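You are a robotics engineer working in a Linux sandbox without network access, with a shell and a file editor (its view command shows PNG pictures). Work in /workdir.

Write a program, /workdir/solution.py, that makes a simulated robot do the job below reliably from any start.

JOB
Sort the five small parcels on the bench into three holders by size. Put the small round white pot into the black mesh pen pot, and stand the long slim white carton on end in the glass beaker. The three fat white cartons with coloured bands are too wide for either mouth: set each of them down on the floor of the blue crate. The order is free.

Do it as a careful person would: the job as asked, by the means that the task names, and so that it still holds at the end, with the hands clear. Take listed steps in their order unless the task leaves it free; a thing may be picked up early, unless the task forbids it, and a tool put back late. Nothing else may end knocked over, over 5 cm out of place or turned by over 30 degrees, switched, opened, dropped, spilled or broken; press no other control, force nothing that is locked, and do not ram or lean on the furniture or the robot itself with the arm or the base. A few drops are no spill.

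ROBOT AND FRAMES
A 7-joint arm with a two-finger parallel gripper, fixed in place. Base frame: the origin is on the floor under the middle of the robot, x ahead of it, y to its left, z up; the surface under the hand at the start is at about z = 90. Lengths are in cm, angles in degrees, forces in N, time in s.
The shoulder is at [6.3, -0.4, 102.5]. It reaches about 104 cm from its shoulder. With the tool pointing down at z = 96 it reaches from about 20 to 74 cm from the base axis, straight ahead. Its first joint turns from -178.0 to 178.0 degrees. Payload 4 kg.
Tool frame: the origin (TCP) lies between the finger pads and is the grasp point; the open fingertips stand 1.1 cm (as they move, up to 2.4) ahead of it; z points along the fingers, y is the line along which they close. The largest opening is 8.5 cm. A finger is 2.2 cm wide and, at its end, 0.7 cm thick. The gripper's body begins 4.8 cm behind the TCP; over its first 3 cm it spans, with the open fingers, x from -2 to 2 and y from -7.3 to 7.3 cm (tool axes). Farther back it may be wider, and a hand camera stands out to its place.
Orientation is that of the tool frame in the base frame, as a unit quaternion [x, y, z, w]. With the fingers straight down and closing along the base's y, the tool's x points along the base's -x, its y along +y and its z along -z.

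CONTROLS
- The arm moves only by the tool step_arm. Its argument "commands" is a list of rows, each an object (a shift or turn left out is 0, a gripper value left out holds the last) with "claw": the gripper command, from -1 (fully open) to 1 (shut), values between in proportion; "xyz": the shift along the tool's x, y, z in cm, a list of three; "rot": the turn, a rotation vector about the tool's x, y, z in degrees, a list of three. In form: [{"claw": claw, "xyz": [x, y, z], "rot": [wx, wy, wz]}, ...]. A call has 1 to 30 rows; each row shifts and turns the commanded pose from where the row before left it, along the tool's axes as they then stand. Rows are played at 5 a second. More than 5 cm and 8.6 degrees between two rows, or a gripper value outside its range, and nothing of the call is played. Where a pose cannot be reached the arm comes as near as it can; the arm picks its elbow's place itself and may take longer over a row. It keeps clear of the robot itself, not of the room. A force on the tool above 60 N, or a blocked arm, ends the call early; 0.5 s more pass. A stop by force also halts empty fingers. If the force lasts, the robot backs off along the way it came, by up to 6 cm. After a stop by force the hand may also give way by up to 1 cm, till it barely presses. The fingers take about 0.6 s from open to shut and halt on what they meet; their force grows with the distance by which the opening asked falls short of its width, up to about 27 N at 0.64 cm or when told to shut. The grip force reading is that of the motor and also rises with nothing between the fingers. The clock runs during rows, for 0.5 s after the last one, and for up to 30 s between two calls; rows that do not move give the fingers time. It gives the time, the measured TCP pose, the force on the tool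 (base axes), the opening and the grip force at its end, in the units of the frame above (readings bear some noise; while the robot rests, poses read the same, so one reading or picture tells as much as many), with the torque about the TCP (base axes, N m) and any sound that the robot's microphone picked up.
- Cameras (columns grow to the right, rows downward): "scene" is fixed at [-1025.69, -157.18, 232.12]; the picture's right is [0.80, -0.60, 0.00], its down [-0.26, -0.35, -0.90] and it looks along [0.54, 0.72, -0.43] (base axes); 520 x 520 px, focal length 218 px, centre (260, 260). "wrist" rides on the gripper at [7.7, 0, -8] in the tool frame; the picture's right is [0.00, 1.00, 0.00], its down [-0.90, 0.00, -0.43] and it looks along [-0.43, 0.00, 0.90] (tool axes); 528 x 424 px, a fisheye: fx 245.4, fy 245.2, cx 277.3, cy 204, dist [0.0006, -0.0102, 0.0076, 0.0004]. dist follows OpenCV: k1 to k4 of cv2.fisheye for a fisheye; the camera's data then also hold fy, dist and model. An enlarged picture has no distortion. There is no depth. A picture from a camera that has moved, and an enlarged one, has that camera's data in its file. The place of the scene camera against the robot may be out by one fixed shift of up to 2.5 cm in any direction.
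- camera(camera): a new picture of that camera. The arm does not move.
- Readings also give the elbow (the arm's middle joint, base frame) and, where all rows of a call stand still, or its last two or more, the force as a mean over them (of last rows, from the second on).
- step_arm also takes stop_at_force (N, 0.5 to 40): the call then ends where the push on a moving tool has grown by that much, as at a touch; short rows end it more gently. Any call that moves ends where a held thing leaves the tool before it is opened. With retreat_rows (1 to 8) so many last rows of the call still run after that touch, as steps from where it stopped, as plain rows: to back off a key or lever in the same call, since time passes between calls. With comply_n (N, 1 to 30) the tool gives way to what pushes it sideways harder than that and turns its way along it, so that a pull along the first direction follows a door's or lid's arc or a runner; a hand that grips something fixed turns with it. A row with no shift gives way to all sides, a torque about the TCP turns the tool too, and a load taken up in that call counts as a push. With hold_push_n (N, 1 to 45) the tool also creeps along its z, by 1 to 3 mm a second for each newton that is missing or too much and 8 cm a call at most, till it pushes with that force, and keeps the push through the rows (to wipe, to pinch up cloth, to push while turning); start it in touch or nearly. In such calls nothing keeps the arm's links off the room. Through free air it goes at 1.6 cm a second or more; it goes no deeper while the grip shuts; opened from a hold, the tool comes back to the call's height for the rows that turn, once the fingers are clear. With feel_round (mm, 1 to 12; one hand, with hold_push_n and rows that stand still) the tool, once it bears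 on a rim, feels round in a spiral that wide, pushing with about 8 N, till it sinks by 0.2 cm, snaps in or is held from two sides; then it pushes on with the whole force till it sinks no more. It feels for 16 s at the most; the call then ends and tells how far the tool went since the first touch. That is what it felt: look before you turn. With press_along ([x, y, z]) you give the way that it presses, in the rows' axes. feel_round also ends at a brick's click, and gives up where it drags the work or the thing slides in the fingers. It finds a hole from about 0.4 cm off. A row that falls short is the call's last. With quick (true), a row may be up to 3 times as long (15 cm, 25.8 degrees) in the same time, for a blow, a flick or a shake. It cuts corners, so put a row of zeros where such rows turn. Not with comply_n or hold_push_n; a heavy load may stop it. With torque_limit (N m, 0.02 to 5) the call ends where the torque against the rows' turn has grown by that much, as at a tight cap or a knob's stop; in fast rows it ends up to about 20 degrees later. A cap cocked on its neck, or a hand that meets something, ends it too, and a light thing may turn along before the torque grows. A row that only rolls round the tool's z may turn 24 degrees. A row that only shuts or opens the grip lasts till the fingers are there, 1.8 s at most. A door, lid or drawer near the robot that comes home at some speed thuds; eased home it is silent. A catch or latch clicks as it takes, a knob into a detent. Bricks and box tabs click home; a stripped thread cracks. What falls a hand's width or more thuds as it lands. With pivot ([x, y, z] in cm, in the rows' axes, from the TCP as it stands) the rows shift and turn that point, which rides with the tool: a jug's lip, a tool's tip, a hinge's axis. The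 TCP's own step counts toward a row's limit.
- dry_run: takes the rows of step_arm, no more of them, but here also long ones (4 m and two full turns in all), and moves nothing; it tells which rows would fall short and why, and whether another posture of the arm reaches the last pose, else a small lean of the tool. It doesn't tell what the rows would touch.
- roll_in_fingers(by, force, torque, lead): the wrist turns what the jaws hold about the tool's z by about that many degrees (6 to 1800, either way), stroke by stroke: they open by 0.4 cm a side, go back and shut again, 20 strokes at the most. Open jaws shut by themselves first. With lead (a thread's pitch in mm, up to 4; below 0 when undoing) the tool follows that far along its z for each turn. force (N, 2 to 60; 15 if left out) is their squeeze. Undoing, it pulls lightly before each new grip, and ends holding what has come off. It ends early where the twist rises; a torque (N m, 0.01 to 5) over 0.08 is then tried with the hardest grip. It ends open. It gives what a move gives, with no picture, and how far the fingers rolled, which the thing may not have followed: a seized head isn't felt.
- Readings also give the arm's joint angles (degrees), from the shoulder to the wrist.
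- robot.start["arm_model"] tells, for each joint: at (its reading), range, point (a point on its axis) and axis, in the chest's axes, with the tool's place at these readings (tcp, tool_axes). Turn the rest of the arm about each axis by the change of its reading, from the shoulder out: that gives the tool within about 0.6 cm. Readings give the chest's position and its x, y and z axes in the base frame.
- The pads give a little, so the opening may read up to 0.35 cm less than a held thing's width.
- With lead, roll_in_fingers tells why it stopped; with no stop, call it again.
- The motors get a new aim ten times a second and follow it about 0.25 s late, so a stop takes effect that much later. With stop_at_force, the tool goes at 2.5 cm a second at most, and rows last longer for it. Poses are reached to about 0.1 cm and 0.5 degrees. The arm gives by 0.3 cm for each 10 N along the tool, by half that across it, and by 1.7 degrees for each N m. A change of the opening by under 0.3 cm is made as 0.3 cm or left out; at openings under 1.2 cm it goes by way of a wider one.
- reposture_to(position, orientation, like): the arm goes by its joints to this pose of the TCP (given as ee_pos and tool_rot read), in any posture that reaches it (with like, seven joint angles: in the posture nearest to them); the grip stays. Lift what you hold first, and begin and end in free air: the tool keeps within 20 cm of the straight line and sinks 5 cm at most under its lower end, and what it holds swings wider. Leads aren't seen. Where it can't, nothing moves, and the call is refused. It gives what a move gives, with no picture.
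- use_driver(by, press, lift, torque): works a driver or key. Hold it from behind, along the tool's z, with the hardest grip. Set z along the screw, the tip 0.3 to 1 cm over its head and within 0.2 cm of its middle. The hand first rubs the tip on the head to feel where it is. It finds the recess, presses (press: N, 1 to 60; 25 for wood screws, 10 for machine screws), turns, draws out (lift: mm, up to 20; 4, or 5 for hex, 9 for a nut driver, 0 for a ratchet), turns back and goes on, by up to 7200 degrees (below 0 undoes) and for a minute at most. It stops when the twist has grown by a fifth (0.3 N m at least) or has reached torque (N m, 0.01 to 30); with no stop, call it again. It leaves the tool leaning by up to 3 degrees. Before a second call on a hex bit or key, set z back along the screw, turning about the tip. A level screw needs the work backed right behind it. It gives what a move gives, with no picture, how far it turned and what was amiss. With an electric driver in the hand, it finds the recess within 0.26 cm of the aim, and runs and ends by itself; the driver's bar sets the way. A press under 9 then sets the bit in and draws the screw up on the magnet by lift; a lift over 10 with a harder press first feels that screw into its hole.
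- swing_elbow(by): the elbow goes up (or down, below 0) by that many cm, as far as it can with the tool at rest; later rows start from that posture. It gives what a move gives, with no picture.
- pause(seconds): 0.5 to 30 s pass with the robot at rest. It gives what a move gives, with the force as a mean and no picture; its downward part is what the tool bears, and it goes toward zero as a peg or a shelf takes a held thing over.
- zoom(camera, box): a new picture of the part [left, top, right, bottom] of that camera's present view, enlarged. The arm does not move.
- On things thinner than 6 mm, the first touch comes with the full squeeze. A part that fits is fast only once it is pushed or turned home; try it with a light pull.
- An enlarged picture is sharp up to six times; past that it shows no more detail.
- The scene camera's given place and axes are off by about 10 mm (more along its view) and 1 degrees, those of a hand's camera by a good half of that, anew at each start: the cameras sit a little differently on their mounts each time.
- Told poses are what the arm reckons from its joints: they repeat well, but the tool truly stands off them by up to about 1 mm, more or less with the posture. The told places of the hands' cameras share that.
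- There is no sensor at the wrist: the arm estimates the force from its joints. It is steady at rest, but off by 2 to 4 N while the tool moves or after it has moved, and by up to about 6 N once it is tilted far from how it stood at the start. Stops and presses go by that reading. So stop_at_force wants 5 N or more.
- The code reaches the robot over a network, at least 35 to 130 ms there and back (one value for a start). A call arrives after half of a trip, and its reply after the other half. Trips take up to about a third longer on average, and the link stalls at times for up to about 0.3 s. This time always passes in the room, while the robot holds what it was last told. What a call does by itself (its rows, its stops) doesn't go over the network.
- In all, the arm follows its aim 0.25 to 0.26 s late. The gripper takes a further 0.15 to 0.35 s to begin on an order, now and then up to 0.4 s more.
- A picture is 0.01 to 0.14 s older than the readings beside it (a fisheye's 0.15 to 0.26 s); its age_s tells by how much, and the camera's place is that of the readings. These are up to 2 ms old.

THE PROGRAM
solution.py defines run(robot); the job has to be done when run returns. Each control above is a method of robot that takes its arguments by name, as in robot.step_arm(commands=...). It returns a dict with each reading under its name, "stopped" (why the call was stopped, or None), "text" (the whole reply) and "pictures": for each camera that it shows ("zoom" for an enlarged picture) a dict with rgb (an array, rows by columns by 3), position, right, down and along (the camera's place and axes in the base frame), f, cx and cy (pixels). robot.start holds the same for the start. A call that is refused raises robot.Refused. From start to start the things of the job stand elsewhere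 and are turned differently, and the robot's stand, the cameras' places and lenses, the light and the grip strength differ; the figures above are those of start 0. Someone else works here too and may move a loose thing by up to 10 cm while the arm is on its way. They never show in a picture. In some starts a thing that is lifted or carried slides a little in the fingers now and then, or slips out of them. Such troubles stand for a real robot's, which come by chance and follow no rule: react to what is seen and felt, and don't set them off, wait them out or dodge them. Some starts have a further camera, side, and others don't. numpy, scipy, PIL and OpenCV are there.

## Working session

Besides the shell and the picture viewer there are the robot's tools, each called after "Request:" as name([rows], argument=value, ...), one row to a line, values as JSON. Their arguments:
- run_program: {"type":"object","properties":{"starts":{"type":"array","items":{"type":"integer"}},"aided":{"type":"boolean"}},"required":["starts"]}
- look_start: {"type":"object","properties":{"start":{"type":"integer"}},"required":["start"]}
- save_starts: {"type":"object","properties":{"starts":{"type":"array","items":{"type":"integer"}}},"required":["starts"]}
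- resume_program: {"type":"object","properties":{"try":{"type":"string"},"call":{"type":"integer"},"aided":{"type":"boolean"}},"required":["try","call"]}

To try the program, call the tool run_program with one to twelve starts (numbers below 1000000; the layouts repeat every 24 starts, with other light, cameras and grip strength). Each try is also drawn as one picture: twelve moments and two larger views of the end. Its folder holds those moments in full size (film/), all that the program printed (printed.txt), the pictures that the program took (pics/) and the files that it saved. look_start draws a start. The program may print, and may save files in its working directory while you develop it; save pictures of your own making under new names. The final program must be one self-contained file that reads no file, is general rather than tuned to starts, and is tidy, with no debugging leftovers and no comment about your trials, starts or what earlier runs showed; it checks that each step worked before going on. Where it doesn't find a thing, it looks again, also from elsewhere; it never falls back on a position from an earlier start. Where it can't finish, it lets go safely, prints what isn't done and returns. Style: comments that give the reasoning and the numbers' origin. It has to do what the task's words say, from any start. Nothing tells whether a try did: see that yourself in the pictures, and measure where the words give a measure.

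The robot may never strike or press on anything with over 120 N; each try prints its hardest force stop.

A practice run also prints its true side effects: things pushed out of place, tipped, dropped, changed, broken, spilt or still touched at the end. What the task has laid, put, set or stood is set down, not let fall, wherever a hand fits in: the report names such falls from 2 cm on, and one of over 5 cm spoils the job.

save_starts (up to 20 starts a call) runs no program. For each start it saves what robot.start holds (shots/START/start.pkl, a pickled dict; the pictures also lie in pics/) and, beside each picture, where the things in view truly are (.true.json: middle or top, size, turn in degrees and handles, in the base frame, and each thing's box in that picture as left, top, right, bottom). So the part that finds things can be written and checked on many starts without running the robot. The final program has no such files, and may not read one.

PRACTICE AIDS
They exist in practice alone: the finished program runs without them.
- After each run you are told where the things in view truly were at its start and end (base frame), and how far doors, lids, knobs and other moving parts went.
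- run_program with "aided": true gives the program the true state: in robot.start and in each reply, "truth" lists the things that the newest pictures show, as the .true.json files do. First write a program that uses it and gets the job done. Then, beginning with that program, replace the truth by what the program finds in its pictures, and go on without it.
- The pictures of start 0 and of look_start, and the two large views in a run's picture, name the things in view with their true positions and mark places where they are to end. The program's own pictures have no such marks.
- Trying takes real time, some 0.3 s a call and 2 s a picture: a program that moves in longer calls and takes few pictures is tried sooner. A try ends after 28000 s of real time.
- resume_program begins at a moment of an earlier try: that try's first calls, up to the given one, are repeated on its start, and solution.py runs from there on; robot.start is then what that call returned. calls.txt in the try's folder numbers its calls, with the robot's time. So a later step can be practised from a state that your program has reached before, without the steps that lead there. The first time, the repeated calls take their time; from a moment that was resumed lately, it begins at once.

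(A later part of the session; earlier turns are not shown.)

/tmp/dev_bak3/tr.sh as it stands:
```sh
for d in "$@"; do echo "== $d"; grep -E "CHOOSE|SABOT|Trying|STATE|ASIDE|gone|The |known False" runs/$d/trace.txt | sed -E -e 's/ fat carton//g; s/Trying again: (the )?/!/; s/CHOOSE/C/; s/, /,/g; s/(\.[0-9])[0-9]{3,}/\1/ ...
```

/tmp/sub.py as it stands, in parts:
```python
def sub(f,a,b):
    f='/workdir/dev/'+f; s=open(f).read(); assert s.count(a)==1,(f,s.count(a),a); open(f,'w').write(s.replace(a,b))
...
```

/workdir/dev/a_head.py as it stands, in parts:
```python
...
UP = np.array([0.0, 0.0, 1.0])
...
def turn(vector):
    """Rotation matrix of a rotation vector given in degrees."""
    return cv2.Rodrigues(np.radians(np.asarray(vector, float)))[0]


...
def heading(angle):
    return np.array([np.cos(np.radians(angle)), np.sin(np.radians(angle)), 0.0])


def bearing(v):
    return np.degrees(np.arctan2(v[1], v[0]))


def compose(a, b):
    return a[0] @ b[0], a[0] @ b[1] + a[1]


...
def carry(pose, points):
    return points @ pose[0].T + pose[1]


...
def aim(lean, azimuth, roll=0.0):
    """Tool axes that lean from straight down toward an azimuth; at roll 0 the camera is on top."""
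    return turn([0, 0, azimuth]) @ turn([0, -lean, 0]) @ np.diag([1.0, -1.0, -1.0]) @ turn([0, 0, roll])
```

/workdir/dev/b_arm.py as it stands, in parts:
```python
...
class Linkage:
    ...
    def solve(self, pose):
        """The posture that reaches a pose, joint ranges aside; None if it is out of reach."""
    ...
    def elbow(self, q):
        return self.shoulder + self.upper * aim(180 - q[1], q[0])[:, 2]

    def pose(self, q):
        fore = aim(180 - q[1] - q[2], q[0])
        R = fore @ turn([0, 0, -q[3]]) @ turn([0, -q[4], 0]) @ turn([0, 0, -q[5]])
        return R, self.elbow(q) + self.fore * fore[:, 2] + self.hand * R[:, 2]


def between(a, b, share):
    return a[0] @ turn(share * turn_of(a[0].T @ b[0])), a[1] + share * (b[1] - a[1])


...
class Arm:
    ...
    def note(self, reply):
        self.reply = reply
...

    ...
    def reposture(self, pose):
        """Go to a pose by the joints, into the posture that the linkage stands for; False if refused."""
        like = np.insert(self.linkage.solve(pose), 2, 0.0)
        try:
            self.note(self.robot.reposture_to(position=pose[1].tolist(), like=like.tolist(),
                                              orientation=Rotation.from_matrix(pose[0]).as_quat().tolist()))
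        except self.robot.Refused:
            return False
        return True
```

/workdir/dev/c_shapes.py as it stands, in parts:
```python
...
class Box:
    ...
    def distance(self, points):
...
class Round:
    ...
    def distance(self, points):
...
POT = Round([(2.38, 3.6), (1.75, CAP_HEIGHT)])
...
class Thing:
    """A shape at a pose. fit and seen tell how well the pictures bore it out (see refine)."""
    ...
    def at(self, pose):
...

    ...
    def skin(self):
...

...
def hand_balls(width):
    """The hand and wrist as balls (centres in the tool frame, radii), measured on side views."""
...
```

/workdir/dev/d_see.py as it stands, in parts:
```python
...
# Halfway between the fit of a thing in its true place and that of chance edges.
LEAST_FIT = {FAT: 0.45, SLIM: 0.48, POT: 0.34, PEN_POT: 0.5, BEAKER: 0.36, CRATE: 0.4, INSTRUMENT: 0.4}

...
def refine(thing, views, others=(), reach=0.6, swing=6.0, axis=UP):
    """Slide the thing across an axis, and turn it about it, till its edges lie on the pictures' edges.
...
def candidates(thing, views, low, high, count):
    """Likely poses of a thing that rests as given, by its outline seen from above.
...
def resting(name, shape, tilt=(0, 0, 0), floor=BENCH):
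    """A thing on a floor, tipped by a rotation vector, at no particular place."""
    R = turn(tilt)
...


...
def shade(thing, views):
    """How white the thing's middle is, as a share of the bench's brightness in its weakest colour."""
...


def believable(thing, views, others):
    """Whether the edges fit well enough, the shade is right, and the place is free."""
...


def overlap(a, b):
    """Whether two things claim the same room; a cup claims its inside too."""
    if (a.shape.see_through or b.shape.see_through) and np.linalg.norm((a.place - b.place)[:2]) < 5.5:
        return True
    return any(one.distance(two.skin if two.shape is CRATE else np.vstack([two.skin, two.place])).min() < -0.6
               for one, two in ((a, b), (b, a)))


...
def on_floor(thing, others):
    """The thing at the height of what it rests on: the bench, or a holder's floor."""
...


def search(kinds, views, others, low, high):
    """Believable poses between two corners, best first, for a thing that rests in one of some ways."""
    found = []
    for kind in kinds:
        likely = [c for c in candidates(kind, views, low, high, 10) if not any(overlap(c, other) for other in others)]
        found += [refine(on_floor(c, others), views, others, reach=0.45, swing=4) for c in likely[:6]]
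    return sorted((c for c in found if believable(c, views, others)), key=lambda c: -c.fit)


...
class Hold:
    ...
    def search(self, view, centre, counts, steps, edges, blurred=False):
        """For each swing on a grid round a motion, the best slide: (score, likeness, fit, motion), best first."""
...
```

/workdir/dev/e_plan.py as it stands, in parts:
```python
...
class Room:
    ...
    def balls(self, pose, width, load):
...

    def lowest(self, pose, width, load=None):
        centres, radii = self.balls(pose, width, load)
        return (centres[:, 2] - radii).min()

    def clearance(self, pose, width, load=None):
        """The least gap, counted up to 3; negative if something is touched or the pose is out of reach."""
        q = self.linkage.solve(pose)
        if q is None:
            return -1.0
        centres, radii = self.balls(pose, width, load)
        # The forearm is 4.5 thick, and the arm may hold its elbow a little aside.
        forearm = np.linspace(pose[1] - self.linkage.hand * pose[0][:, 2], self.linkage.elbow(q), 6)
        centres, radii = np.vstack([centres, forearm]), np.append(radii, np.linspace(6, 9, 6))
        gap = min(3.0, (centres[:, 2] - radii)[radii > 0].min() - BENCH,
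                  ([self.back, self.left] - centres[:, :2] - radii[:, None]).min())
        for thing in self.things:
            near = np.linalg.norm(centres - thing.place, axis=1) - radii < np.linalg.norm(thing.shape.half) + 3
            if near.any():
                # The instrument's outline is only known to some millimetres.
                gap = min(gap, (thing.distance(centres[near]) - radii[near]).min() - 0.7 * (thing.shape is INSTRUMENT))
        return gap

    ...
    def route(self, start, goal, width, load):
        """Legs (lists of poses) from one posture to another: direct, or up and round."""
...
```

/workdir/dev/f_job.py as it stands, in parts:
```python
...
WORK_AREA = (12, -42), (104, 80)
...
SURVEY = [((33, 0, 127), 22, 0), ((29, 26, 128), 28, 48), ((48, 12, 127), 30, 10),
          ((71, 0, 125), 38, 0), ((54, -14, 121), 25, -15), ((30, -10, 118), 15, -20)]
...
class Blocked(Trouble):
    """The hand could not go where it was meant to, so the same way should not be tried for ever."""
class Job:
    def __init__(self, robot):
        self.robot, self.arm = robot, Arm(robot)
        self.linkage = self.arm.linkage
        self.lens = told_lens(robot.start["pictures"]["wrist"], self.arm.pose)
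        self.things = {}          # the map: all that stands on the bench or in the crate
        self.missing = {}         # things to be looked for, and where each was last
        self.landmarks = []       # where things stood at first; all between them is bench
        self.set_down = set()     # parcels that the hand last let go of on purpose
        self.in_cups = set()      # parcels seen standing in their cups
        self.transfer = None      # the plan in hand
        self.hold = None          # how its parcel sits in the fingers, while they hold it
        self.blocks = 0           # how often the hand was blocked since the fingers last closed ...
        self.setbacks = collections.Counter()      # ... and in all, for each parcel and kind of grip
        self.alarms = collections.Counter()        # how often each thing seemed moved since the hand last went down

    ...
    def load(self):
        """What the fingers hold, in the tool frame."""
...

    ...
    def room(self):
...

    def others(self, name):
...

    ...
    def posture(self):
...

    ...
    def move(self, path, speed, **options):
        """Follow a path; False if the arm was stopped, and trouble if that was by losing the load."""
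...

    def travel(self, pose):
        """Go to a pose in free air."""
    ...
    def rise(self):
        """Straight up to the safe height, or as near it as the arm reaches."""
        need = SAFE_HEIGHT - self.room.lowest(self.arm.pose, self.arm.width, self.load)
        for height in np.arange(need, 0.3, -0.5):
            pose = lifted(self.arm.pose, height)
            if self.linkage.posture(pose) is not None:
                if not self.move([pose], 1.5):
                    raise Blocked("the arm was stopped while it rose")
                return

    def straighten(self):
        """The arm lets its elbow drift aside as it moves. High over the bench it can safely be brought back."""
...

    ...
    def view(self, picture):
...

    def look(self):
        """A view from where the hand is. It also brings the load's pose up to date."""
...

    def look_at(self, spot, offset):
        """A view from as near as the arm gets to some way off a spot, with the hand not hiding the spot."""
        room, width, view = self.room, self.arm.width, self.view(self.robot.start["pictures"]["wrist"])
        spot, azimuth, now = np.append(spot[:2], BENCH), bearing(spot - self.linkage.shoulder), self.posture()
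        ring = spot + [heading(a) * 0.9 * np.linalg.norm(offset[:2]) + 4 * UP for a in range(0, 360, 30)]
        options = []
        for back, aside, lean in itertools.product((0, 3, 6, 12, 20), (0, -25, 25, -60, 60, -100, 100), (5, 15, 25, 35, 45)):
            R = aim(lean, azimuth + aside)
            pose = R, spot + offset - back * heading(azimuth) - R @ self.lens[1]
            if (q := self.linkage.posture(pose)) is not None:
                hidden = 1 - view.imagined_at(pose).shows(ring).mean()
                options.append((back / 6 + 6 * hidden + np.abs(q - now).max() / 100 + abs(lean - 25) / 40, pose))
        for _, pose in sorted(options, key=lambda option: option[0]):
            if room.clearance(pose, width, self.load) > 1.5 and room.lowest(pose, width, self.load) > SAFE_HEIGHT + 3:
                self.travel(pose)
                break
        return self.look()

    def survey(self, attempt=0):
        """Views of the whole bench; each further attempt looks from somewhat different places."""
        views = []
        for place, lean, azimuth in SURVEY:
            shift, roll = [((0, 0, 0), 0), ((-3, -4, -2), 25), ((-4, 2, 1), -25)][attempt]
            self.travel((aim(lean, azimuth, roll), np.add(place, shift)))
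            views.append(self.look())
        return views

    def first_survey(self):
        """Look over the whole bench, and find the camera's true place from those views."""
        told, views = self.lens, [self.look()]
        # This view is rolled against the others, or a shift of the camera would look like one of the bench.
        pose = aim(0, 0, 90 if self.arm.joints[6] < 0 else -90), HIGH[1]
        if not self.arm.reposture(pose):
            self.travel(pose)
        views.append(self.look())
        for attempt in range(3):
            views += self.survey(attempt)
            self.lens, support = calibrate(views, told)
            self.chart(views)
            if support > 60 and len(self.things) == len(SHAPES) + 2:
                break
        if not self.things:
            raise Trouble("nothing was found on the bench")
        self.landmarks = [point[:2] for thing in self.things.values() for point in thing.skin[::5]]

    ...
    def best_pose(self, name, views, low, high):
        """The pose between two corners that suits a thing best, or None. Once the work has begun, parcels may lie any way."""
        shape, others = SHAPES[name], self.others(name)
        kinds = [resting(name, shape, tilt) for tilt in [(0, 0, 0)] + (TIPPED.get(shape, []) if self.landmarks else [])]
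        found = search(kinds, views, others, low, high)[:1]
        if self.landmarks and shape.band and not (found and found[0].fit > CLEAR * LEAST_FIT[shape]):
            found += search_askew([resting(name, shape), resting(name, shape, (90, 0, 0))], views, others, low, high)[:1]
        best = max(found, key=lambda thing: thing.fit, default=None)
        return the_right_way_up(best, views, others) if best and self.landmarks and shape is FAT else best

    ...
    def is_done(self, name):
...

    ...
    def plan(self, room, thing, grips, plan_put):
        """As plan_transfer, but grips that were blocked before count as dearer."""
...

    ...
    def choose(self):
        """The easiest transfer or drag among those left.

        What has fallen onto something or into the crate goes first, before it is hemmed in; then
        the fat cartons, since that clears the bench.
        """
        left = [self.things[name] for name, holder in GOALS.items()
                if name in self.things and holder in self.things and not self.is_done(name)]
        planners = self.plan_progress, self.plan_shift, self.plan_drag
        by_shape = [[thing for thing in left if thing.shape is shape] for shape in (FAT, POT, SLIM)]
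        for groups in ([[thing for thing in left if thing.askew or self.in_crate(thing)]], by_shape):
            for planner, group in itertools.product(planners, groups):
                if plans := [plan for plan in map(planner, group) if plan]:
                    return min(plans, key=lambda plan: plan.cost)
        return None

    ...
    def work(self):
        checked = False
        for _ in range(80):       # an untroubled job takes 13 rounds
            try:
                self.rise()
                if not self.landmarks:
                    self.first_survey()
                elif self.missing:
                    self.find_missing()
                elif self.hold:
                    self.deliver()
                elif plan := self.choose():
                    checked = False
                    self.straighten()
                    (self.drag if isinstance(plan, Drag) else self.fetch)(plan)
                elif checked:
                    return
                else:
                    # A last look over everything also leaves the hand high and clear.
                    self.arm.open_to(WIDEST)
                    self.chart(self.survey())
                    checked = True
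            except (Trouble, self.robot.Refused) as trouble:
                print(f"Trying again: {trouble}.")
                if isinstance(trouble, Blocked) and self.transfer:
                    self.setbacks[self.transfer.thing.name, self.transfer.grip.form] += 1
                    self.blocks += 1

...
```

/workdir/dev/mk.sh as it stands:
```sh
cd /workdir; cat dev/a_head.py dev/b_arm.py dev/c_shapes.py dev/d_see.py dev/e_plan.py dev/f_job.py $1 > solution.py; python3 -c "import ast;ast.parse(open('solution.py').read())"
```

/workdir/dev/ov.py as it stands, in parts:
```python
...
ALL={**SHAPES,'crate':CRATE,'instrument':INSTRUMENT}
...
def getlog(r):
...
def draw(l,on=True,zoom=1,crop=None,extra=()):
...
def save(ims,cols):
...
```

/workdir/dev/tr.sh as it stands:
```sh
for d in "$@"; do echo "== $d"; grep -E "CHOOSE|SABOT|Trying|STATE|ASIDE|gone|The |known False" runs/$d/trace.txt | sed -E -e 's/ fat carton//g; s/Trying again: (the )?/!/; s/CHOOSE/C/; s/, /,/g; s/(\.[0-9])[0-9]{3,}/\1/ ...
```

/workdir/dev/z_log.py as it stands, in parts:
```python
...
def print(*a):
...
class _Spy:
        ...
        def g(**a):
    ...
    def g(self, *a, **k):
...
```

```bash
cd /workdir && sh dev/tr.sh 018_start51 | cut -c1-300; sh dev/tr.sh 018_start52 | cut -c1-200 | head -14; sh dev/tr.sh 018_start55 | cut -c1-260 | head -34; sed -n 9,60p runs/018_start52/trace.txt | cut -c1-180
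```

```text
== 018_start51
C 0.5s ('second',[0,0,0,3.6,6,4.2],2.1,8.4,'holder')
C 0.1s ('first',[0,0,0,3.6,6,4.2],1.7,8.4,'holder')
C 0.0s ('third',[0,0,0,3.6,6,4.2],2.4,8.4,'holder')|SABOTAGE 6|!third slipped out.|STATE 9s []
C 0.0s ('third',[0,0,0,3.6,6,4.2],1.5,8.4,'holder')
C 3.6s ('pot',[0,0,0,1.3,3.5,2.6],6.4,5.9,'holder')|SABOTAGE 5|!pot slipped out.|STATE 63s []
C 0.4s ('pot',[45,0,0,2.3,4.8,2.4],5.1,7.2,'bench')|STATE MISMATCH crate [41.05 45.37 93.45] 0 0.84 [40.4,45,93.5] 0|STATE MISMATCH pot [16.11 -8.   92.62] 180 0.37 [29.8,-29.1,2.6] 0|gone pot|!pot is not where it was.|The pot cannot be found.|STATE 85s []
C 0.5s ('slim carton',[45,0,0.5,1.6,4,5],8.8,6.4,'holder')|SABOTAGE 0|!slim carton slipped out.|STATE 10s [('tube',[39.4,-9.6,92],90)]
C 0.5s ('slim carton',[45,0,0.5,1.6,4,5],8.5,6.4,'holder')|STATE straightened [ 20.   3.  11.  72.  -0. 106. -10.]
C 0.0s None
C 0.0s None|
== 018_start52
C 0.3s ('second',[0,0,0,3.6,6,4.2],3,8.4,'holder')|gone second|!second is not where it was.|!arm was stopped on its way.|!arm was stopped on its way.|!arm was stopped on its way.|!arm was stopped on i
== 018_start55
C 0.1s ('second',[0,0,0,3.6,6,4.2],2.7,8.4,'holder')|SABOTAGE 10|!second slipped out.|STATE 10s []
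C 4.9s ('DRAG','second',array([1.75,3.03,0.  ]))|STATE straightened [  7.   3.  -4.  71.   1. 106. -11.]|STATE 9s []
C 0.0s ('second',[0,0,0,3.6,6,4.2],1.8,8.4,'holder')
C 0.1s ('first',[0,0,0,3.6,6,4.2],1.7,8.4,'holder')
C 0.0s ('third',[0,0,0,3.6,6,4.2],3,8.4,'holder')|SABOTAGE 11|!third slipped out.|STATE 9s [('syri',[41.5,5.1,93],90)]
C 0.1s ('third',[45,0,-0,3,8,4.2],7.2,8.5,'holder')|!third slipped out.|STATE 9s [('syri',[44,5.6,93],90)]
C 0.1s ('third',[45,0,-0,3,8,4.2],7.2,8.5,'holder')|SABOTAGE 16|!third slipped out.|STATE 10s []
C 0.0s ('third',[0,0,0,3.6,6,4.2],1.2,8.4,'holder')
C 2.9s ('pot',[0,0,0,1.3,3.5,2.6],6.6,5.9,'holder')|SABOTAGE 1|!pot slipped out.|STATE 10s [('weig',[41.9,-10.4,92.6],180)]
C 0.5s ('pot',[45,0,0,2.3,4.8,2.4],3.8,7.2,'bench')
C 2.0s ('pot',[25,180,0.4,0.8,3.5,2.6],10.3,5.9,'holder')|SABOTAGE 11|!pot slipped out.|STATE 9s [('weig',[50.1,20.9,92.9],90)]
C 0.3s ('pot',[55,0,0.5,0.4,3.5,2.6],15.5,4.5,'holder')|!there is no room for the fingers at the pot.
C 1.2s ('DRAG','pot',array([0. ,3.5,0. ]))|STATE 8s [('weig',[50.7,24.3,92.9],90)]
C 1.7s ('pot',[0,0,0,3.094,5.2,2.4],4.8,6.2,'bench')|STATE straightened [ 16.   3.   6.  71.  -0. 106. -10.]
C 1.5s ('pot',[25,180,0.4,0.8,3.5,2.6],10.3,5.9,'holder')|!pot slipped out.|STATE 55s [('weig',[61.1,-5.2,92.4],90)]
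C 0.4s ('pot',[45,0,0,2.38,4.8,2.4],5.2,7.2,'bench')|STATE MISMATCH pot [15.7  -7.79 92.62] 180 0.35 [61.1,-5.2,92.4] 90|!pot is not where it was.
C 0.4s ('pot',[45,0,0,2.38,4.8,2.4],5.1,7.2,'bench')|STATE MISMATCH pot [16.05 -7.05 92.62] 180 0.27 [61.1,-5.2,92.4] 90|!fingers missed the pot.|!arm was stopped on its way.|!arm was stopped on its way.|STATE 72s [('weig',[61.1,-5.2,92.4],90)]
C 0.3s ('pot',[45,0,0,2.3,4.8,2.4],5.2,7.2,'bench')|STATE MISMATCH pot [15.7  -7.55 92.62] 180 0.35 [61.1,-5.2,92.4] 90|STATE straightened [  4.   3.  -7.  71.   0. 106. -11.]|gone pot|!pot is not where it was.|!arm was stopped on its way.|!arm was stopped on 
   pen pot: [85.18  5.14 94.9 ] fit 0.88 seen 5.8 err [ 0.08 -0.06  0.  ] up [0. 0. 1.]
   first fat carton: [43.02 -6.8  94.25] fit 0.76 seen 5.6 err [0.02 0.   0.05] up [0. 0. 1.]
   second fat carton: [23.98  8.73 94.25] fit 0.74 seen 5.0 err [-0.02  0.03  0.05] up [0. 0. 1.]
   third fat carton: [54.11  9.38 94.25] fit 0.71 seen 7.0 err [ 0.01 -0.02  0.05] up [0. 0. 1.]
   beaker: [81.91 -7.72 95.5 ] fit 0.68 seen 4.7 err [ 0.21 -0.12  0.  ] up [0. 0. 1.]
   slim carton: [ 24.95 -23.83  92.  ] fit 0.64 seen 4.4 err [-0.05 -0.03  0.  ] up [0. 0. 1.]
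   pot: [64.98 -8.2  92.62] fit 0.69 seen 6.5 err [-0.02  0.    0.03] up [0. 0. 1.]
  chart 46.7s [('instrument', array([ 77.01,  40.06, 105.5 ]), np.float64(0.81), None), ('crate', array([38.16, 38.75, 93.45]), np.float64(0.72), array([ 0.16,  0.05, -0.05]))]
lens [ 7.41 -0.3  -8.23] [-19.49 -20.48  88.05]
CHOOSE 0.3s ('second fat carton', [0.0, 0.0, 0.0, 3.6, 6.0, 4.2], 3.0, 8.4, 'holder')
  open_to 8.40 -> 8.52 f 0.1
      TRUTH lens tissue box [24.0, 8.7, 94.2] 118.0 -> [29.6, 2.2, 94.2] tilt 0 [90.0, 98.5]
  look 8 t=49 at [ 23.92   8.74 103.69] j [-27. -18. -36. 119. -11.  76. -66.] w 8.52
   gone second fat carton
   crate: [38.26 38.78 93.45] fit 0.76 seen 0.6 err [ 0.26  0.08 -0.05] up [0. 0. 1.]
Trying again: the second fat carton is not where it was.
  open_to 8.50 -> 8.52 f 0.1
  look 9 t=55 at [ 21.97  21.3  112.44] j [-12. -12. -75.  98.  14.  88. -98.] w 8.52
Trying again: the arm was stopped on its way.
  open_to 8.50 -> 8.52 f 0.1
  look 10 t=62 at [ 21.96  21.28 112.4 ] j [  21.   -3.  -54.   99.   21.   91. -110.] w 8.52
Trying again: the arm was stopped on its way.
  open_to 8.50 -> 8.52 f 0.1
  look 11 t=70 at [ 21.87  21.24 112.39] j [  18.   -3.  -56.   99.   20.   91. -110.] w 8.52
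Trying again: the arm was stopped on its way.
  open_to 8.50 -> 8.52 f 0.0
  look 12 t=77 at [ 21.96  21.3  112.42] j [  19.   -3.  -57.   99.   21.   91. -111.] w 8.52
Trying again: the arm was stopped on its way.
  open_to 8.50 -> 8.52 f 0.1
  look 13 t=84 at [ 21.79  21.31 112.39] j [  19.   -3.  -57.   99.   21.   92. -111.] w 8.52
Trying again: the arm was stopped on its way.
  open_to 8.50 -> 8.52 f 0.2
  look 14 t=92 at [ 21.92  21.22 112.39] j [  15.   -4.  -59.   99.   21.   91. -110.] w 8.52
Trying again: the arm was stopped on its way.
  open_to 8.50 -> 8.52 f 0.1
  look 15 t=99 at [ 21.93  21.2  112.35] j [  17.   -4.  -58.   99.   20.   91. -109.] w 8.52
Trying again: the arm was stopped on its way.
  open_to 8.50 -> 8.52 f 0.1
  look 16 t=106 at [ 21.88  21.26 112.41] j [  19.   -3.  -56.   99.   21.   91. -110.] w 8.52
Trying again: the arm was stopped on its way.
  open_to 8.50 -> 8.52 f 0.1
  look 17 t=114 at [ 21.94  21.22 112.39] j [  18.   -3.  -57.   99.   21.   91. -110.] w 8.52
Trying again: the arm was stopped on its way.
  open_to 8.50 -> 8.52 f 0.0
  look 18 t=121 at [ 21.94  21.26 112.3 ] j [  18.   -3.  -57.   99.   21.   91. -110.] w 8.52
Trying again: the arm was stopped on its way.
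  open_to 8.50 -> 8.52 f 0.0
  look 19 t=128 at [ 21.99  21.26 112.43] j [  18.   -3.  -56.   99.   21.   91. -110.] w 8.52
Trying again: the arm was stopped on its way.
  open_to 8.50 -> 8.52 f 0.0
  look 20 t=136 at [ 21.92  21.25 112.49] j [  18.   -3.  -56.   99.   21.   91. -110.] w 8.52
Trying again: the arm was stopped on its way.
```

```bash
cd /workdir && export OMP_NUM_THREADS=1 OPENBLAS_NUM_THREADS=1; sed -n 28,44p runs/018_start52/calls.txt | cut -c1-200; cat > dev/t_job.py <<'E'
exec(open('/workdir/dev/ov.py').read().split("if __name__")[0])
class Fake:
    class Refused(Exception): pass
def job_at(r,i,marks=8):
    L=getlog(r); l=L[i]; s=int(r.split('start')[1])%24
    f=Fake(); f.start=pickle.load(open(f'/workdir/shots/{s}/start.pkl','rb')); j=Job(f); j.lens=l['lens']
    j.things={n:Thing(n,ALL[n],p,.8,1) for n,p in l['things'].items()}
    j.landmarks=[p[:2] for n,q in L[marks]['things'].items() for p in Thing(n,ALL[n],q).skin[::5]]
    j.arm.pose,j.arm.joints,j.arm.width=l['pose'],l['joints'],l['width']
    return j,L
E
python3 - <<'E'
exec(open('/workdir/dev/t_job.py').read())
j,L=job_at('018_start52',12)
def tr(pose):
    k=j.linkage; print('goal',pose[1],pose[0][:,2],k.solve(pose).round())
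    for leg in j.room.route(j.posture(),k.solve(pose),8.5,None):
        for p in leg[::3]+leg[-1:]: print(p[1],'wrist',p[1]-k.hand*p[0][:,2]-k.shoulder,k.solve(p).round())
j.travel=tr; j.look=lambda:None
place=np.array([23.98,8.73,94.25]); az=bearing(place-j.linkage.shoulder)
j.look_at(place,11*heading(az+180)+33*UP); print(j.linkage.hand,j.linkage.upper,j.linkage.fore,j.linkage.low,j.linkage.high)
E
sed -n '/SABOTAGE 11/,$p' runs/018_start55/trace.txt | grep -n "STATE 55s" -B48 | cut -c1-170 | grep -v "fat carton\|crate\|instrument\|pen pot\|beaker"
```

```text
28 50.8 s step_arm
29 53.7 s step_arm
30 54.7 s pause
31 54.8 s camera
32 57.0 s step_arm
33 58.1 s pause
34 59.5 s step_arm
35 61.5 s step_arm
36 62.5 s pause
37 62.6 s camera
38 64.4 s step_arm
39 65.4 s pause
40 66.8 s step_arm
41 68.8 s step_arm
42 69.8 s pause
43 69.9 s camera
44 71.7 s step_arm
goal [ 11.23   5.49 112.41] [ 0.35 -0.24 -0.91] [ 113.  -24.  115.   14.  110. -145.]
[ 21.96  21.3  112.42] wrist [ 5.17 28.69 37.98] [  80.   -3.  100.   23.   93. -115.]
[ 17.91  18.61 112.78] wrist [ 1.35 25.81 38.47] [  87.   -7.  103.   21.   97. -121.]
[ 14.77  15.35 112.93] wrist [-1.66 22.48 38.69] [  94.  -12.  107.   19.  100. -128.]
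[ 12.61  11.73 112.89] wrist [-3.83 18.9  38.64] [ 101.  -17.  110.   17.  104. -134.]
[ 11.45   7.97 112.67] wrist [-5.15 15.24 38.33] [ 109.  -21.  113.   15.  108. -141.]
[ 11.23   5.49 112.41] wrist [-5.58 12.83 37.97] [ 113.  -24.  115.   14.  110. -145.]
30.950042003202515 42.08087095106279 31.438082002564975 [-169. -120.   16. -169.   12. -169.] [169. 120. 139. 169. 111. 169.]
249-  look 95 t=636 at [ 39.26  12.73 111.13] j [ 39.  -8.   4. 107.  19.  64. -49.] w 8.52
250-  look 96 t=639 at [ 54.02   9.1  113.31] j [ 22.  21.  17.  66.  -5.  89. -14.] w 8.52
255-  open_to 8.50 -> 8.52 f 0.0
256-  look 97 t=644 at [ 60.37   8.53 107.27] j [16. 30. 13. 62. -7. 84.  4.] w 8.52
258-  in cup ('pot',) set()
259-  look 98 t=647 at [ 47.44   3.42 111.12] j [ 10.  -3.  11. 103.  -8.  56.  22.] w 8.52
260-  look 99 t=650 at [ 52.56  15.15 112.04] j [21. 13.  4. 80. -1. 72.  1.] w 8.52
261-  look 100 t=653 at [ 41.62  21.59 111.13] j [ 33.  -2.  -3. 102.   9.  57. -22.] w 8.52
266-  look 101 t=659 at [ 32.98   0.15 127.05] j [ 25. -19.  12.  84.   9.  94. -10.] w 8.52
267-  look 102 t=662 at [ 29.1   25.95 127.95] j [ 40. -12.  -5.  80.  -2.  84.   2.] w 8.52
268-  look 103 t=666 at [ 47.94  11.99 126.96] j [26. -2.  6. 75.  5. 78. -9.] w 8.52
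269-  look 104 t=669 at [ 71.1   -0.   125.08] j [ 10.  22.  18.  54. -11.  67.   6.] w 8.52
270-  look 105 t=673 at [ 54.02 -13.92 120.96] j [ 2.  8. 23. 74. -5. 74.  5.] w 8.52
271-  look 106 t=676 at [ 30.01 -10.09 117.94] j [  4. -20.  16.  99.   8.  85.  -8.] w 8.52
276-   slim carton: [64.14 -9.28 92.  ] fit 0.70 seen 5.7 err [ 0.04 -0.08  0.  ] up [0. 0. 1.]
281-  look 107 t=686 at [ 29.95  -3.96 124.94] j [  3. -23.   8.  90.   2.  91. -19.] w 8.52
282-  look 108 t=690 at [ 25.96  21.98 126.19] j [ 20. -20. -13.  88. -12.  85. -12.] w 8.52
283-  look 109 t=693 at [ 45.     8.09 125.  ] j [  5.  -8.  -5.  84.  -1.  74. -25.] w 8.52
284-  look 110 t=697 at [ 68.03  -3.98 123.06] j [ -4.  17.   2.  65.  -4.  61. -18.] w 8.52
285-  look 111 t=700 at [ 51.01 -17.95 118.96] j [-16.   6.   9.  80.  -6.  70. -14.] w 8.52
286-  look 112 t=704 at [ 26.97 -14.1  115.95] j [-21. -20.  11. 103.   1.  82. -13.] w 8.52
291-   slim carton: [64.16 -9.34 92.  ] fit 0.73 seen 5.6 err [ 0.06 -0.14  0.  ] up [0. 0. 1.]
295-   pot: [15.7  -7.79 92.62] fit 0.35 seen 1.3 err [-45.4   -2.59   0.22] up [ 0.  0. -1.]
297:  STATE 55s [('weig', [61.1, -5.2, 92.4], 90)]
```

```bash
cd /workdir && export OMP_NUM_THREADS=1 OPENBLAS_NUM_THREADS=1; python3 - <<'E'
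exec(open('/workdir/dev/t_job.py').read())
j,L=job_at('018_start55',101)
V=[view(L[i]) for i in (94,95,96,98,99,100)]; S=[view(L[i]) for i in range(101,107)]
t=L[100]['truth']['weighing pot']; print(t)
for nm,VV in(('round',V),('survey',S)):
    k=resting('pot',POT,(90,0,0)); O=j.others('pot')
    C=candidates(k,VV,(40,-20),(80,20),10); print(nm,[c.place[:2].round() for c in C])
    best=max((refine(k.at((turn(y*UP)@k.pose[0],np.array([61.1,-5.2,92.38]))),VV,O,.45,8) for y in range(0,360,15)),key=lambda t:t.fit)
    print(best.place,best.fit,best.seen,shade(best,VV),[o.name for o in O if overlap(best,o)])
save([draw(L[i],False,1,None,[(best,(255,0,0))]) for i in (96,97,98,104,105,112)],3)
E
```

```text
{'name': 'weighing pot', 'centre': [61.1, -5.2, 92.4], 'size': [4.8, 4.8, 5.3], 'yaw': 58.0, 'tilt': 90, 'foot_top_z': [89.0, 95.8]}
round [array([45., 17.]), array([67., -7.]), array([52., 17.]), array([61., -5.]), array([ 64., -12.]), array([64., -7.]), array([49., 15.]), array([43., 14.]), array([52., 14.]), array([44., 15.])]
[61.15 -5.29 92.38] 0.6436176357655444 5.982257885857436 0.9597981078467348 []
survey [array([43., 17.]), array([61., -5.]), array([52., 17.]), array([48., 17.]), array([50., 17.]), array([63., -7.]), array([67., -7.]), array([48., 13.]), array([ 64., -11.]), array([51., 14.])]
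[61.19 -5.23 92.38] 0.6106086573828369 5.5741715704566515 1.0026496907691649 []
```

View /tmp/o.png

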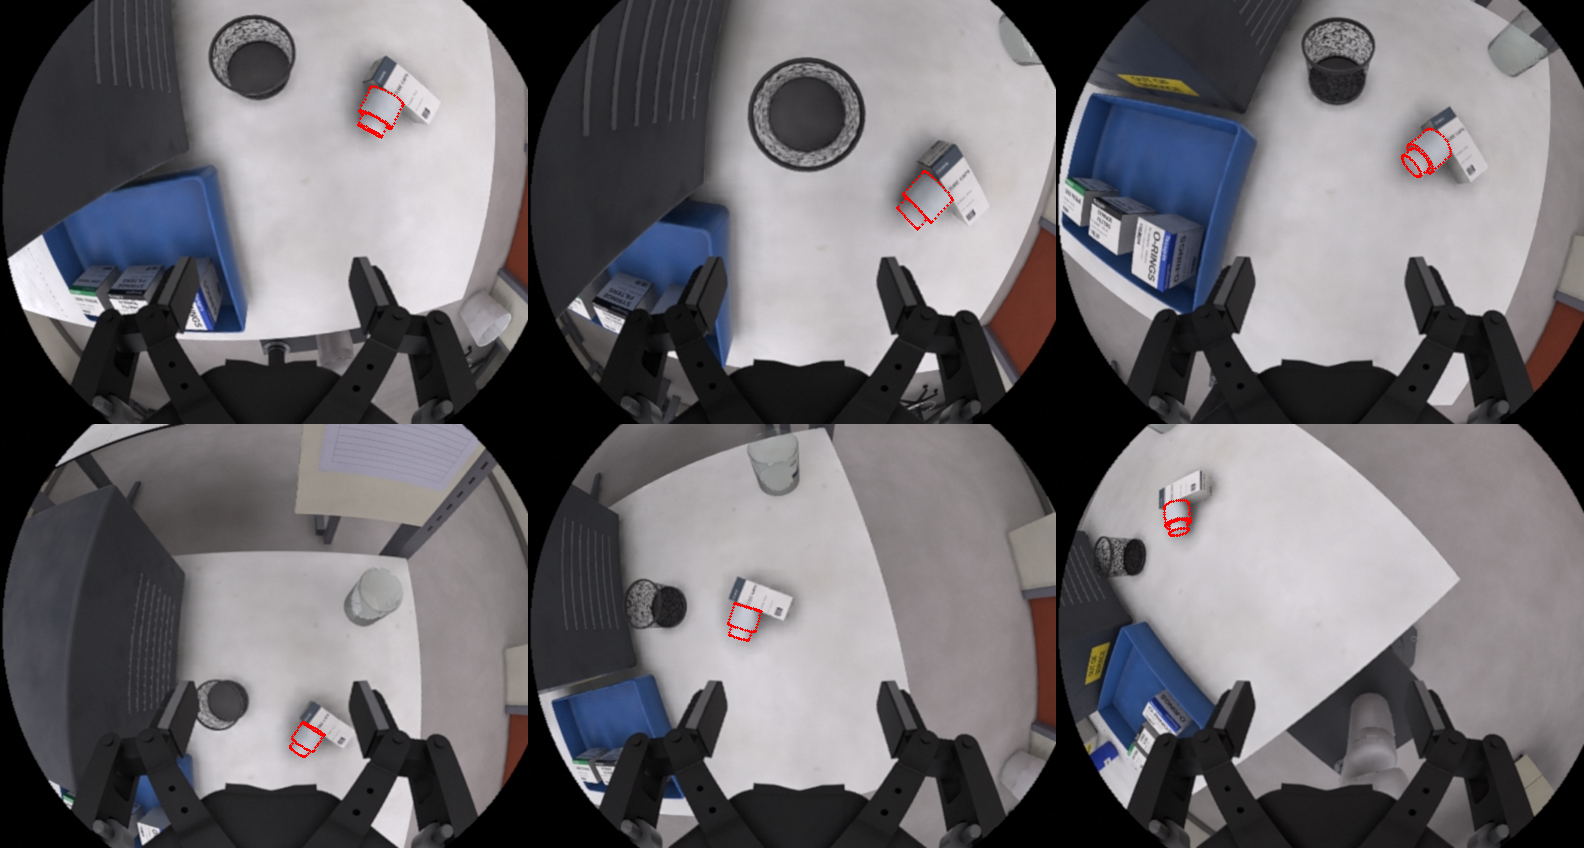

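```bash
cd /workdir && export OMP_NUM_THREADS=1 OPENBLAS_NUM_THREADS=1; python3 - <<'E'
exec(open('/workdir/dev/t_job.py').read())
import re
j,L=job_at('018_start55',101)
V=[view(L[i]) for i in (94,95,96,98,99,100)]; k=resting('pot',POT,(90,0,0)); O=j.others('pot')
for c in candidates(k,V,(40,-20),(80,20),10):
    if abs(c.place[0]-61)<1: print(c.place,bearing(c.pose[0][:,2]),[o.name for o in O if overlap(c,o)],refine(c,V,O,.45,4).fit)
F=collections.defaultdict(list)
for f in glob.glob('runs/01[3-8]_*/trace.txt'):
    for m in re.finditer(r'   ([a-z ]+): \[.*?\] fit (\S+) seen (\S+) err \[(.*?)\] up \[(.*?)\]',open(f).read()):
        e=np.linalg.norm(np.array(m[4].split(),float)[:2]); up=float(m[5].split()[2])
        if e<.6: F[m[1].split()[-2] if 'fat' in m[1] else m[1],'multi' if float(m[3])>1.3 else 'single','up' if up>.9 else 'tipped'].append(float(m[2]))
for k in sorted(F): print(k,len(F[k]),np.percentile(F[k],[0,2,10,50]))
def selfgap(pose,w):
    k=j.linkage; q=k.solve(pose); c,r=hand_balls(round(w,1)); m=c[:,2]>-17; c=carry(pose,c[m]); r=r[m]
    f=lambda P:(np.linalg.norm(c[:,None]-P,axis=2).min(1)-r).min()
    return f(np.linspace(k.shoulder-30*UP,k.shoulder,16)),f(np.linspace(k.shoulder,k.elbow(q),20))
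G=[]
for f in glob.glob('runs/01[3-8]_*/log.pkl'):
    for i,l in enumerate(pickle.load(open(f,'rb'))):
        if j.linkage.solve(l['pose']) is not None: G.append((*np.round(selfgap(l['pose'],l['width']),1),f[5:16],i))
print(sorted(G)[:12]); print(sorted(G,key=lambda g:g[1])[:12])
for q in([113,-24,115,14,110,-145],[109,-21,113,15,108,-141],[101,-17,110,17,104,-134]): print(selfgap(j.linkage.pose(np.array(q,float)),8.5))
E
```

```text
[61.4  -5.4  92.38] 149.99999999999997 ['slim carton'] 0.6440952947146786
('beaker', 'multi', 'up') 123 [0.47 0.52 0.56 0.65]
('beaker', 'single', 'up') 125 [0.35 0.36 0.5  0.61]
('crate', 'multi', 'up') 124 [0.53 0.56 0.65 0.77]
('crate', 'single', 'up') 242 [0.33 0.48 0.61 0.74]
('fat', 'multi', 'tipped') 89 [0.57 0.61 0.68 0.77]
('fat', 'multi', 'up') 403 [0.36 0.57 0.67 0.85]
('fat', 'single', 'tipped') 203 [0.38 0.5  0.6  0.82]
('fat', 'single', 'up') 629 [0.39 0.55 0.69 0.91]
('instrument', 'multi', 'up') 46 [0.62 0.66 0.68 0.8 ]
('instrument', 'single', 'up') 9 [0.63 0.66 0.76 0.87]
('pen pot', 'multi', 'up') 130 [0.67 0.74 0.79 0.84]
('pen pot', 'single', 'up') 139 [0.56 0.6  0.69 0.84]
('pot', 'multi', 'tipped') 9 [0.65 0.65 0.67 0.74]
('pot', 'multi', 'up') 64 [0.43 0.45 0.52 0.65]
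('pot', 'single', 'tipped') 34 [0.47 0.5  0.56 0.73]
('pot', 'single', 'up') 137 [0.28 0.37 0.49 0.71]
('slim carton', 'multi', 'tipped') 5 [0.64 0.64 0.66 0.72]
('slim carton', 'multi', 'up') 86 [0.38 0.49 0.65 0.77]
('slim carton', 'single', 'tipped') 19 [0.57 0.59 0.64 0.74]
('slim carton', 'single', 'up') 183 [0.42 0.58 0.64 0.8 ]
[(np.float64(9.6), np.float64(7.3), '018_start55', 163), (np.float64(9.6), np.float64(7.3), '018_start55', 171), (np.float64(9.6), np.float64(7.3), '018_start55', 179), (np.float64(9.6), np.float64(7.3), '018_start55', 211), (np.float64(9.6), np.float64(7.3), '018_start55', 219), (np.float64(9.7), np.float64(7.3), '018_start55', 155), (np.float64(9.7), np.float64(7.3), '018_start55', 187), (np.float64(9.7), np.float64(7.3), '018_start55', 195), (np.float64(9.7), np.float64(7.3), '018_start55', 203), (np.float64(9.7), np.float64(7.4), '018_start55', 147), (np.float64(10.2), np.float64(6.6), '018_start55', 158), (np.float64(10.2), np.float64(7.1), '018_start55', 182)]
[(np.float64(10.5), np.float64(6.2), '018_start55', 198), (np.float64(10.6), np.float64(6.4), '018_start55', 222), (np.float64(10.5), np.float64(6.5), '018_start55', 190), (np.float64(10.4), np.float64(6.6), '018_start55', 150), (np.float64(10.2), np.float64(6.6), '018_start55', 158), (np.float64(10.5), np.float64(6.7), '018_start55', 166), (np.float64(10.3), np.float64(6.8), '018_start55', 214), (np.float64(10.4), np.float64(7.1), '018_start55', 122), (np.float64(10.2), np.float64(7.1), '018_start55', 182), (np.float64(10.4), np.float64(7.2), '018_start55', 129), (np.float64(9.7), np.float64(7.3), '018_start55', 155), (np.float64(9.6), np.float64(7.3), '018_start55', 163)]
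(np.float64(8.977649541965404), np.float64(4.501178003940894))
(np.float64(9.98350959928463), np.float64(6.392283944224505))
(np.float64(12.450832031432022), np.float64(9.80064320136698))
```

```bash
cd /workdir && export OMP_NUM_THREADS=1 OPENBLAS_NUM_THREADS=1; python3 - <<'E'
exec(open('/tmp/sub.py').read())
sub('d_see.py','''def overlap(a, b):
    """Whether two things claim the same room; a cup claims its inside too."""''','''def overlap(a, b, depth=0.6):
    """Whether two things claim the same room to some depth; a cup claims its inside too."""''')
sub('d_see.py','.min() < -0.6\n','.min() < -depth\n')
sub('d_see.py','''        likely = [c for c in candidates(kind, views, low, high, 10) if not any(overlap(c, other) for other in others)]
        found += [refine(on_floor(c, others), views, others, reach=0.45, swing=4) for c in likely[:6]]
''','''        # A rough pose may reach some way into a neighbour that the true one only touches.
        likely = (c for c in candidates(kind, views, low, high, 25) if not any(overlap(c, other, 1.3) for other in others))
        found += [refine(on_floor(c, others), views, others, reach=0.45, swing=4) for c in itertools.islice(likely, 6)]
''')
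sub('d_see.py','POT: 0.34,','POT: 0.36,')
sub('e_plan.py','''        centres, radii = self.balls(pose, width, load)
        # The forearm is''','''        centres, radii = self.balls(pose, width, load)
        elbow, shoulder = self.linkage.elbow(q), self.linkage.shoulder
        # The arm halts when the hand comes within about 7 of the axis of its own upper arm or column.
        own = min((off_line(centres, shoulder, end) - radii).min() for end in (elbow, shoulder - 30 * UP)) - 8
        # The forearm is''')
sub('e_plan.py','self.linkage.elbow(q), 6)','elbow, 6)')
sub('e_plan.py','gap = min(3.0, (centres[:, 2] - radii)','gap = min(3.0, own, (centres[:, 2] - radii)')
sub('a_head.py','''def compose(a, b):''','''def off_line(points, a, b):
    """How far points lie from the stretch between a and b."""
    share = np.clip((points - a) @ (b - a) / ((b - a) @ (b - a)), 0, 1)
    return np.linalg.norm(points - a - np.outer(share, b - a), axis=1)


def compose(a, b):''')
sub('f_job.py','''                if not self.move([pose], 1.5):
                    raise Blocked("the arm was stopped while it rose")
                return
''','''                self.move([pose], 1.5)
                return
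''')
sub('f_job.py','''    def look_at(self, spot, offset):''','''    def look_from(self, pose):
        """A view from a pose or, if the way is barred, from as far as the hand got."""
        with contextlib.suppress(Blocked):
            self.travel(pose)
        return self.look()

    def look_at(self, spot, offset):''')
sub('f_job.py','''                self.travel(pose)
                break
        return self.look()''','''                return self.look_from(pose)
        return self.look()''')
sub('f_job.py','''        views = []
        for place, lean, azimuth in SURVEY:
            shift, roll = [((0, 0, 0), 0), ((-3, -4, -2), 25), ((-4, 2, 1), -25)][attempt]
            self.travel((aim(lean, azimuth, roll), np.add(place, shift)))
            views.append(self.look())
        return views
''','''        shift, roll = [((0, 0, 0), 0), ((-3, -4, -2), 25), ((-4, 2, 1), -25)][attempt]
        return [self.look_from((aim(lean, azimuth, roll), np.add(place, shift))) for place, lean, azimuth in SURVEY]
''')
sub('f_job.py','''        if not self.arm.reposture(pose):
            self.travel(pose)
        views.append(self.look())
''','''        self.arm.reposture(pose)
        views.append(self.look_from(pose))
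''')
sub('b_arm.py','''stands for; False if refused."""''','''stands for, unless that is refused."""''')
between('b_arm.py','''        try:
            self.note(self.robot.reposture_to''',None,'''        with contextlib.suppress(self.robot.Refused):
            self.note(self.robot.reposture_to(position=pose[1].tolist(), like=like.tolist(),
                                              orientation=Rotation.from_matrix(pose[0]).as_quat().tolist()))
''')
sub('f_job.py','''        found = search(kinds, views, others, low, high)[:1]
''','''        # The arm's own round, pale foot can pass for the pot.
        found = [thing for thing in search(kinds, views, others, low, high)
                 if np.linalg.norm((thing.place - self.linkage.shoulder)[:2]) > 15][:1]
''')
sub('f_job.py','''                if name in self.things and holder in self.things and not self.is_done(name)]''','''                if name in self.things and holder in self.things and not self.is_done(name) and self.tries[name] < 15]''')
sub('f_job.py','''                    checked = False
                    self.straighten()''','''                    checked = False
                    self.tries[plan.thing.name] += 1
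                    self.straighten()''')
sub('f_job.py','''        self.alarms = collections''','''        self.tries = collections.Counter()         # how often the hand has set out for each parcel
        self.alarms = collections''')
sub('f_job.py','for _ in range(80): ','for _ in range(100):')
E
grep -n "untroubled" dev/f_job.py
python3 - <<'E'
exec(open('/workdir/dev/t_job.py').read())
j,L=job_at('018_start55',101)
V=[view(L[i]) for i in (94,95,96)]; S=[view(L[i]) for i in range(101,107)]; S2=[view(L[i]) for i in range(107,113)]
import time
for VV,a in((V,((30,-12),(74,32))),(S,WORK_AREA),(S2,WORK_AREA)):
    t=time.time(); b=j.best_pose('pot',VV,*map(np.array,a)); print(b and (b.place,b.fit),time.time()-t)
G=[]
for f in glob.glob('runs/01[3-8]_*/log.pkl'):
    if 'start55' in f: continue
    for i,l in enumerate(pickle.load(open(f,'rb'))):
        q=j.linkage.solve(l['pose'])
        if q is not None:
            c,r=hand_balls(round(l['width'],1)); c=carry(l['pose'],c); k=j.linkage
            G.append((round(float(min((off_line(c,k.shoulder,e)-r).min() for e in(k.elbow(q),k.shoulder-30*UP))-8),1),f[5:16],i,l['pose'][1].round().tolist()))
print(sorted(G)[:10])
E
python3 dev/t_route2.py /workdir/dev
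```

```text
469:        for _ in range(100):      # an untroubled job takes 13 rounds
(array([31.7 , 25.78, 93.12]), np.float64(0.7193522460457705)) 1.1980133056640625
None 3.441176652908325
None 3.3306145668029785
[(0.3, '018_start51', 58, [9.0, 6.0, 114.0]), (0.6, '018_start51', 61, [8.0, -5.0, 113.0]), (1.7, '018_start51', 63, [11.0, 1.0, 114.0]), (3.1, '018_start51', 56, [17.0, -9.0, 104.0]), (3.5, '018_start53', 40, [22.0, -4.0, 113.0]), (4.8, '013_start4/', 22, [24.0, 9.0, 101.0]), (5.3, '018_start52', 8, [24.0, 9.0, 104.0]), (5.4, '013_start4/', 23, [24.0, 9.0, 97.0]), (5.6, '013_start4/', 21, [24.0, 9.0, 104.0]), (6.7, '018_start51', 59, [16.0, -12.0, 114.0])]
fat 72 rows,maxh,edge,cup,dt mean [12.2 18.2  0.   0.   0.7] max [23.4 19.   0.3  0.   1.8]
tipped 47 rows,maxh,edge,cup,dt mean [22.2 19.5  0.1  0.   2.7] max [41.8 28.2  2.9  0.   7.9]
pot 24 rows,maxh,edge,cup,dt mean [ 7.3 15.7  0.2  0.   0.4] max [14.9 17.8  1.2  0.   0.7]
slim carton 22 rows,maxh,edge,cup,dt mean [17.6 18.7  0.3  0.   1.3] max [23.9 22.7  6.3  0.   3.6]
```

```bash
cd /workdir && export OMP_NUM_THREADS=1 OPENBLAS_NUM_THREADS=1; python3 - <<'E'
exec(open('/workdir/dev/t_job.py').read())
j,L=job_at('018_start55',101)
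V=[view(L[i]) for i in (94,95,96)]; S=[view(L[i]) for i in range(101,107)]; O=j.others('pot'); slim=j.things['slim carton']; print(slim.place,bearing(slim.pose[0][:,0]))
for VV,a in((V,((30,-12),(74,32))),(S,WORK_AREA)):
  for tilt in((0,0,0),(180,0,0),(90,0,0)):
    k=resting('pot',POT,tilt)
    for n,c in enumerate(candidates(k,VV,*a,25)):
        if not any(overlap(c,o,1.3) for o in O):
            r=refine(on_floor(c,O),VV,O,.45,4)
            if r.fit>.33 or abs(c.place[0]-61)<1.5: print(tilt,n,c.place,round(bearing(c.pose[0][:,2])),r.place,'%.2f %.2f'%(r.fit,r.seen),believable(r,VV,O),'%.2f'%slim.distance(r.skin).min())
        elif abs(c.place[0]-61)<1.5: print('overlap',tilt,n,c.place,round(bearing(c.pose[0][:,2])),slim.distance(c.skin).min())
E
```

```text
[63.86 -9.04 92.  ] -33.37440000000002
overlap (0, 0, 0) 0 [ 61.6  -10.    92.62] 0 -1.4051435269667842
(0, 0, 0) 6 [61.6  -5.2  92.62] 0 [61.33 -5.35 92.62] 0.17 3.00 False -0.23
(0, 0, 0) 7 [32.2  26.2  92.62] 0 [31.7  25.78 93.12] 0.72 0.31 True 42.09
overlap (0, 0, 0) 10 [60.4  22.4  92.62] 0 24.173053697663455
overlap (0, 0, 0) 20 [61.6  29.2  92.62] 0 30.757419677267055
(0, 0, 0) 24 [60.2  -7.6  92.62] 0 [59.91 -8.13 92.62] 0.07 3.00 False -0.54
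overlap (180, 0, 0) 3 [62.4  -9.8  92.62] -90 -1.7320633105874736
(180, 0, 0) 11 [61.2  -3.8  92.62] -90 [61.27 -4.1  92.62] 0.18 3.00 False 0.51
overlap (180, 0, 0) 15 [61.2  21.4  92.62] -90 23.059310936762085
overlap (180, 0, 0) 17 [62.2  30.4  92.62] -90 31.895400176754674
(90, 0, 0) 16 [61.   -5.2  92.38] 145 [61.07 -5.24 92.38] 0.64 3.00 True -0.23
(0, 0, 0) 0 [60.4  77.   92.62] 0 [60.35 76.35 92.62] 0.06 1.54 False 77.87
(0, 0, 0) 5 [61.8  -5.6  92.62] 0 [61.77 -5.67 92.62] 0.23 5.85 False -0.74
overlap (0, 0, 0) 6 [ 61.6  -10.8   92.62] 0 -1.5031320607435361
overlap (180, 0, 0) 2 [ 62.4  -11.    92.62] -90 -1.6500000000000057
(180, 0, 0) 5 [17.2  -5.4  92.62] -90 [17.39 -5.29 92.62] 0.34 2.00 False 40.23
(180, 0, 0) 9 [61.   77.4  92.62] -90 [61.1  77.05 92.62] 0.02 1.57 False 78.53
(180, 0, 0) 19 [61.   -5.6  92.62] -90 [60.6  -4.95 92.62] 0.22 6.00 False 0.60
overlap (90, 0, 0) 14 [61.4  33.2  92.38] 90 34.356014711763194
overlap (90, 0, 0) 15 [61.4  35.2  92.38] 90 36.35492883724249
overlap (90, 0, 0) 20 [61.4  36.8  92.38] -90 37.97869161494534
```

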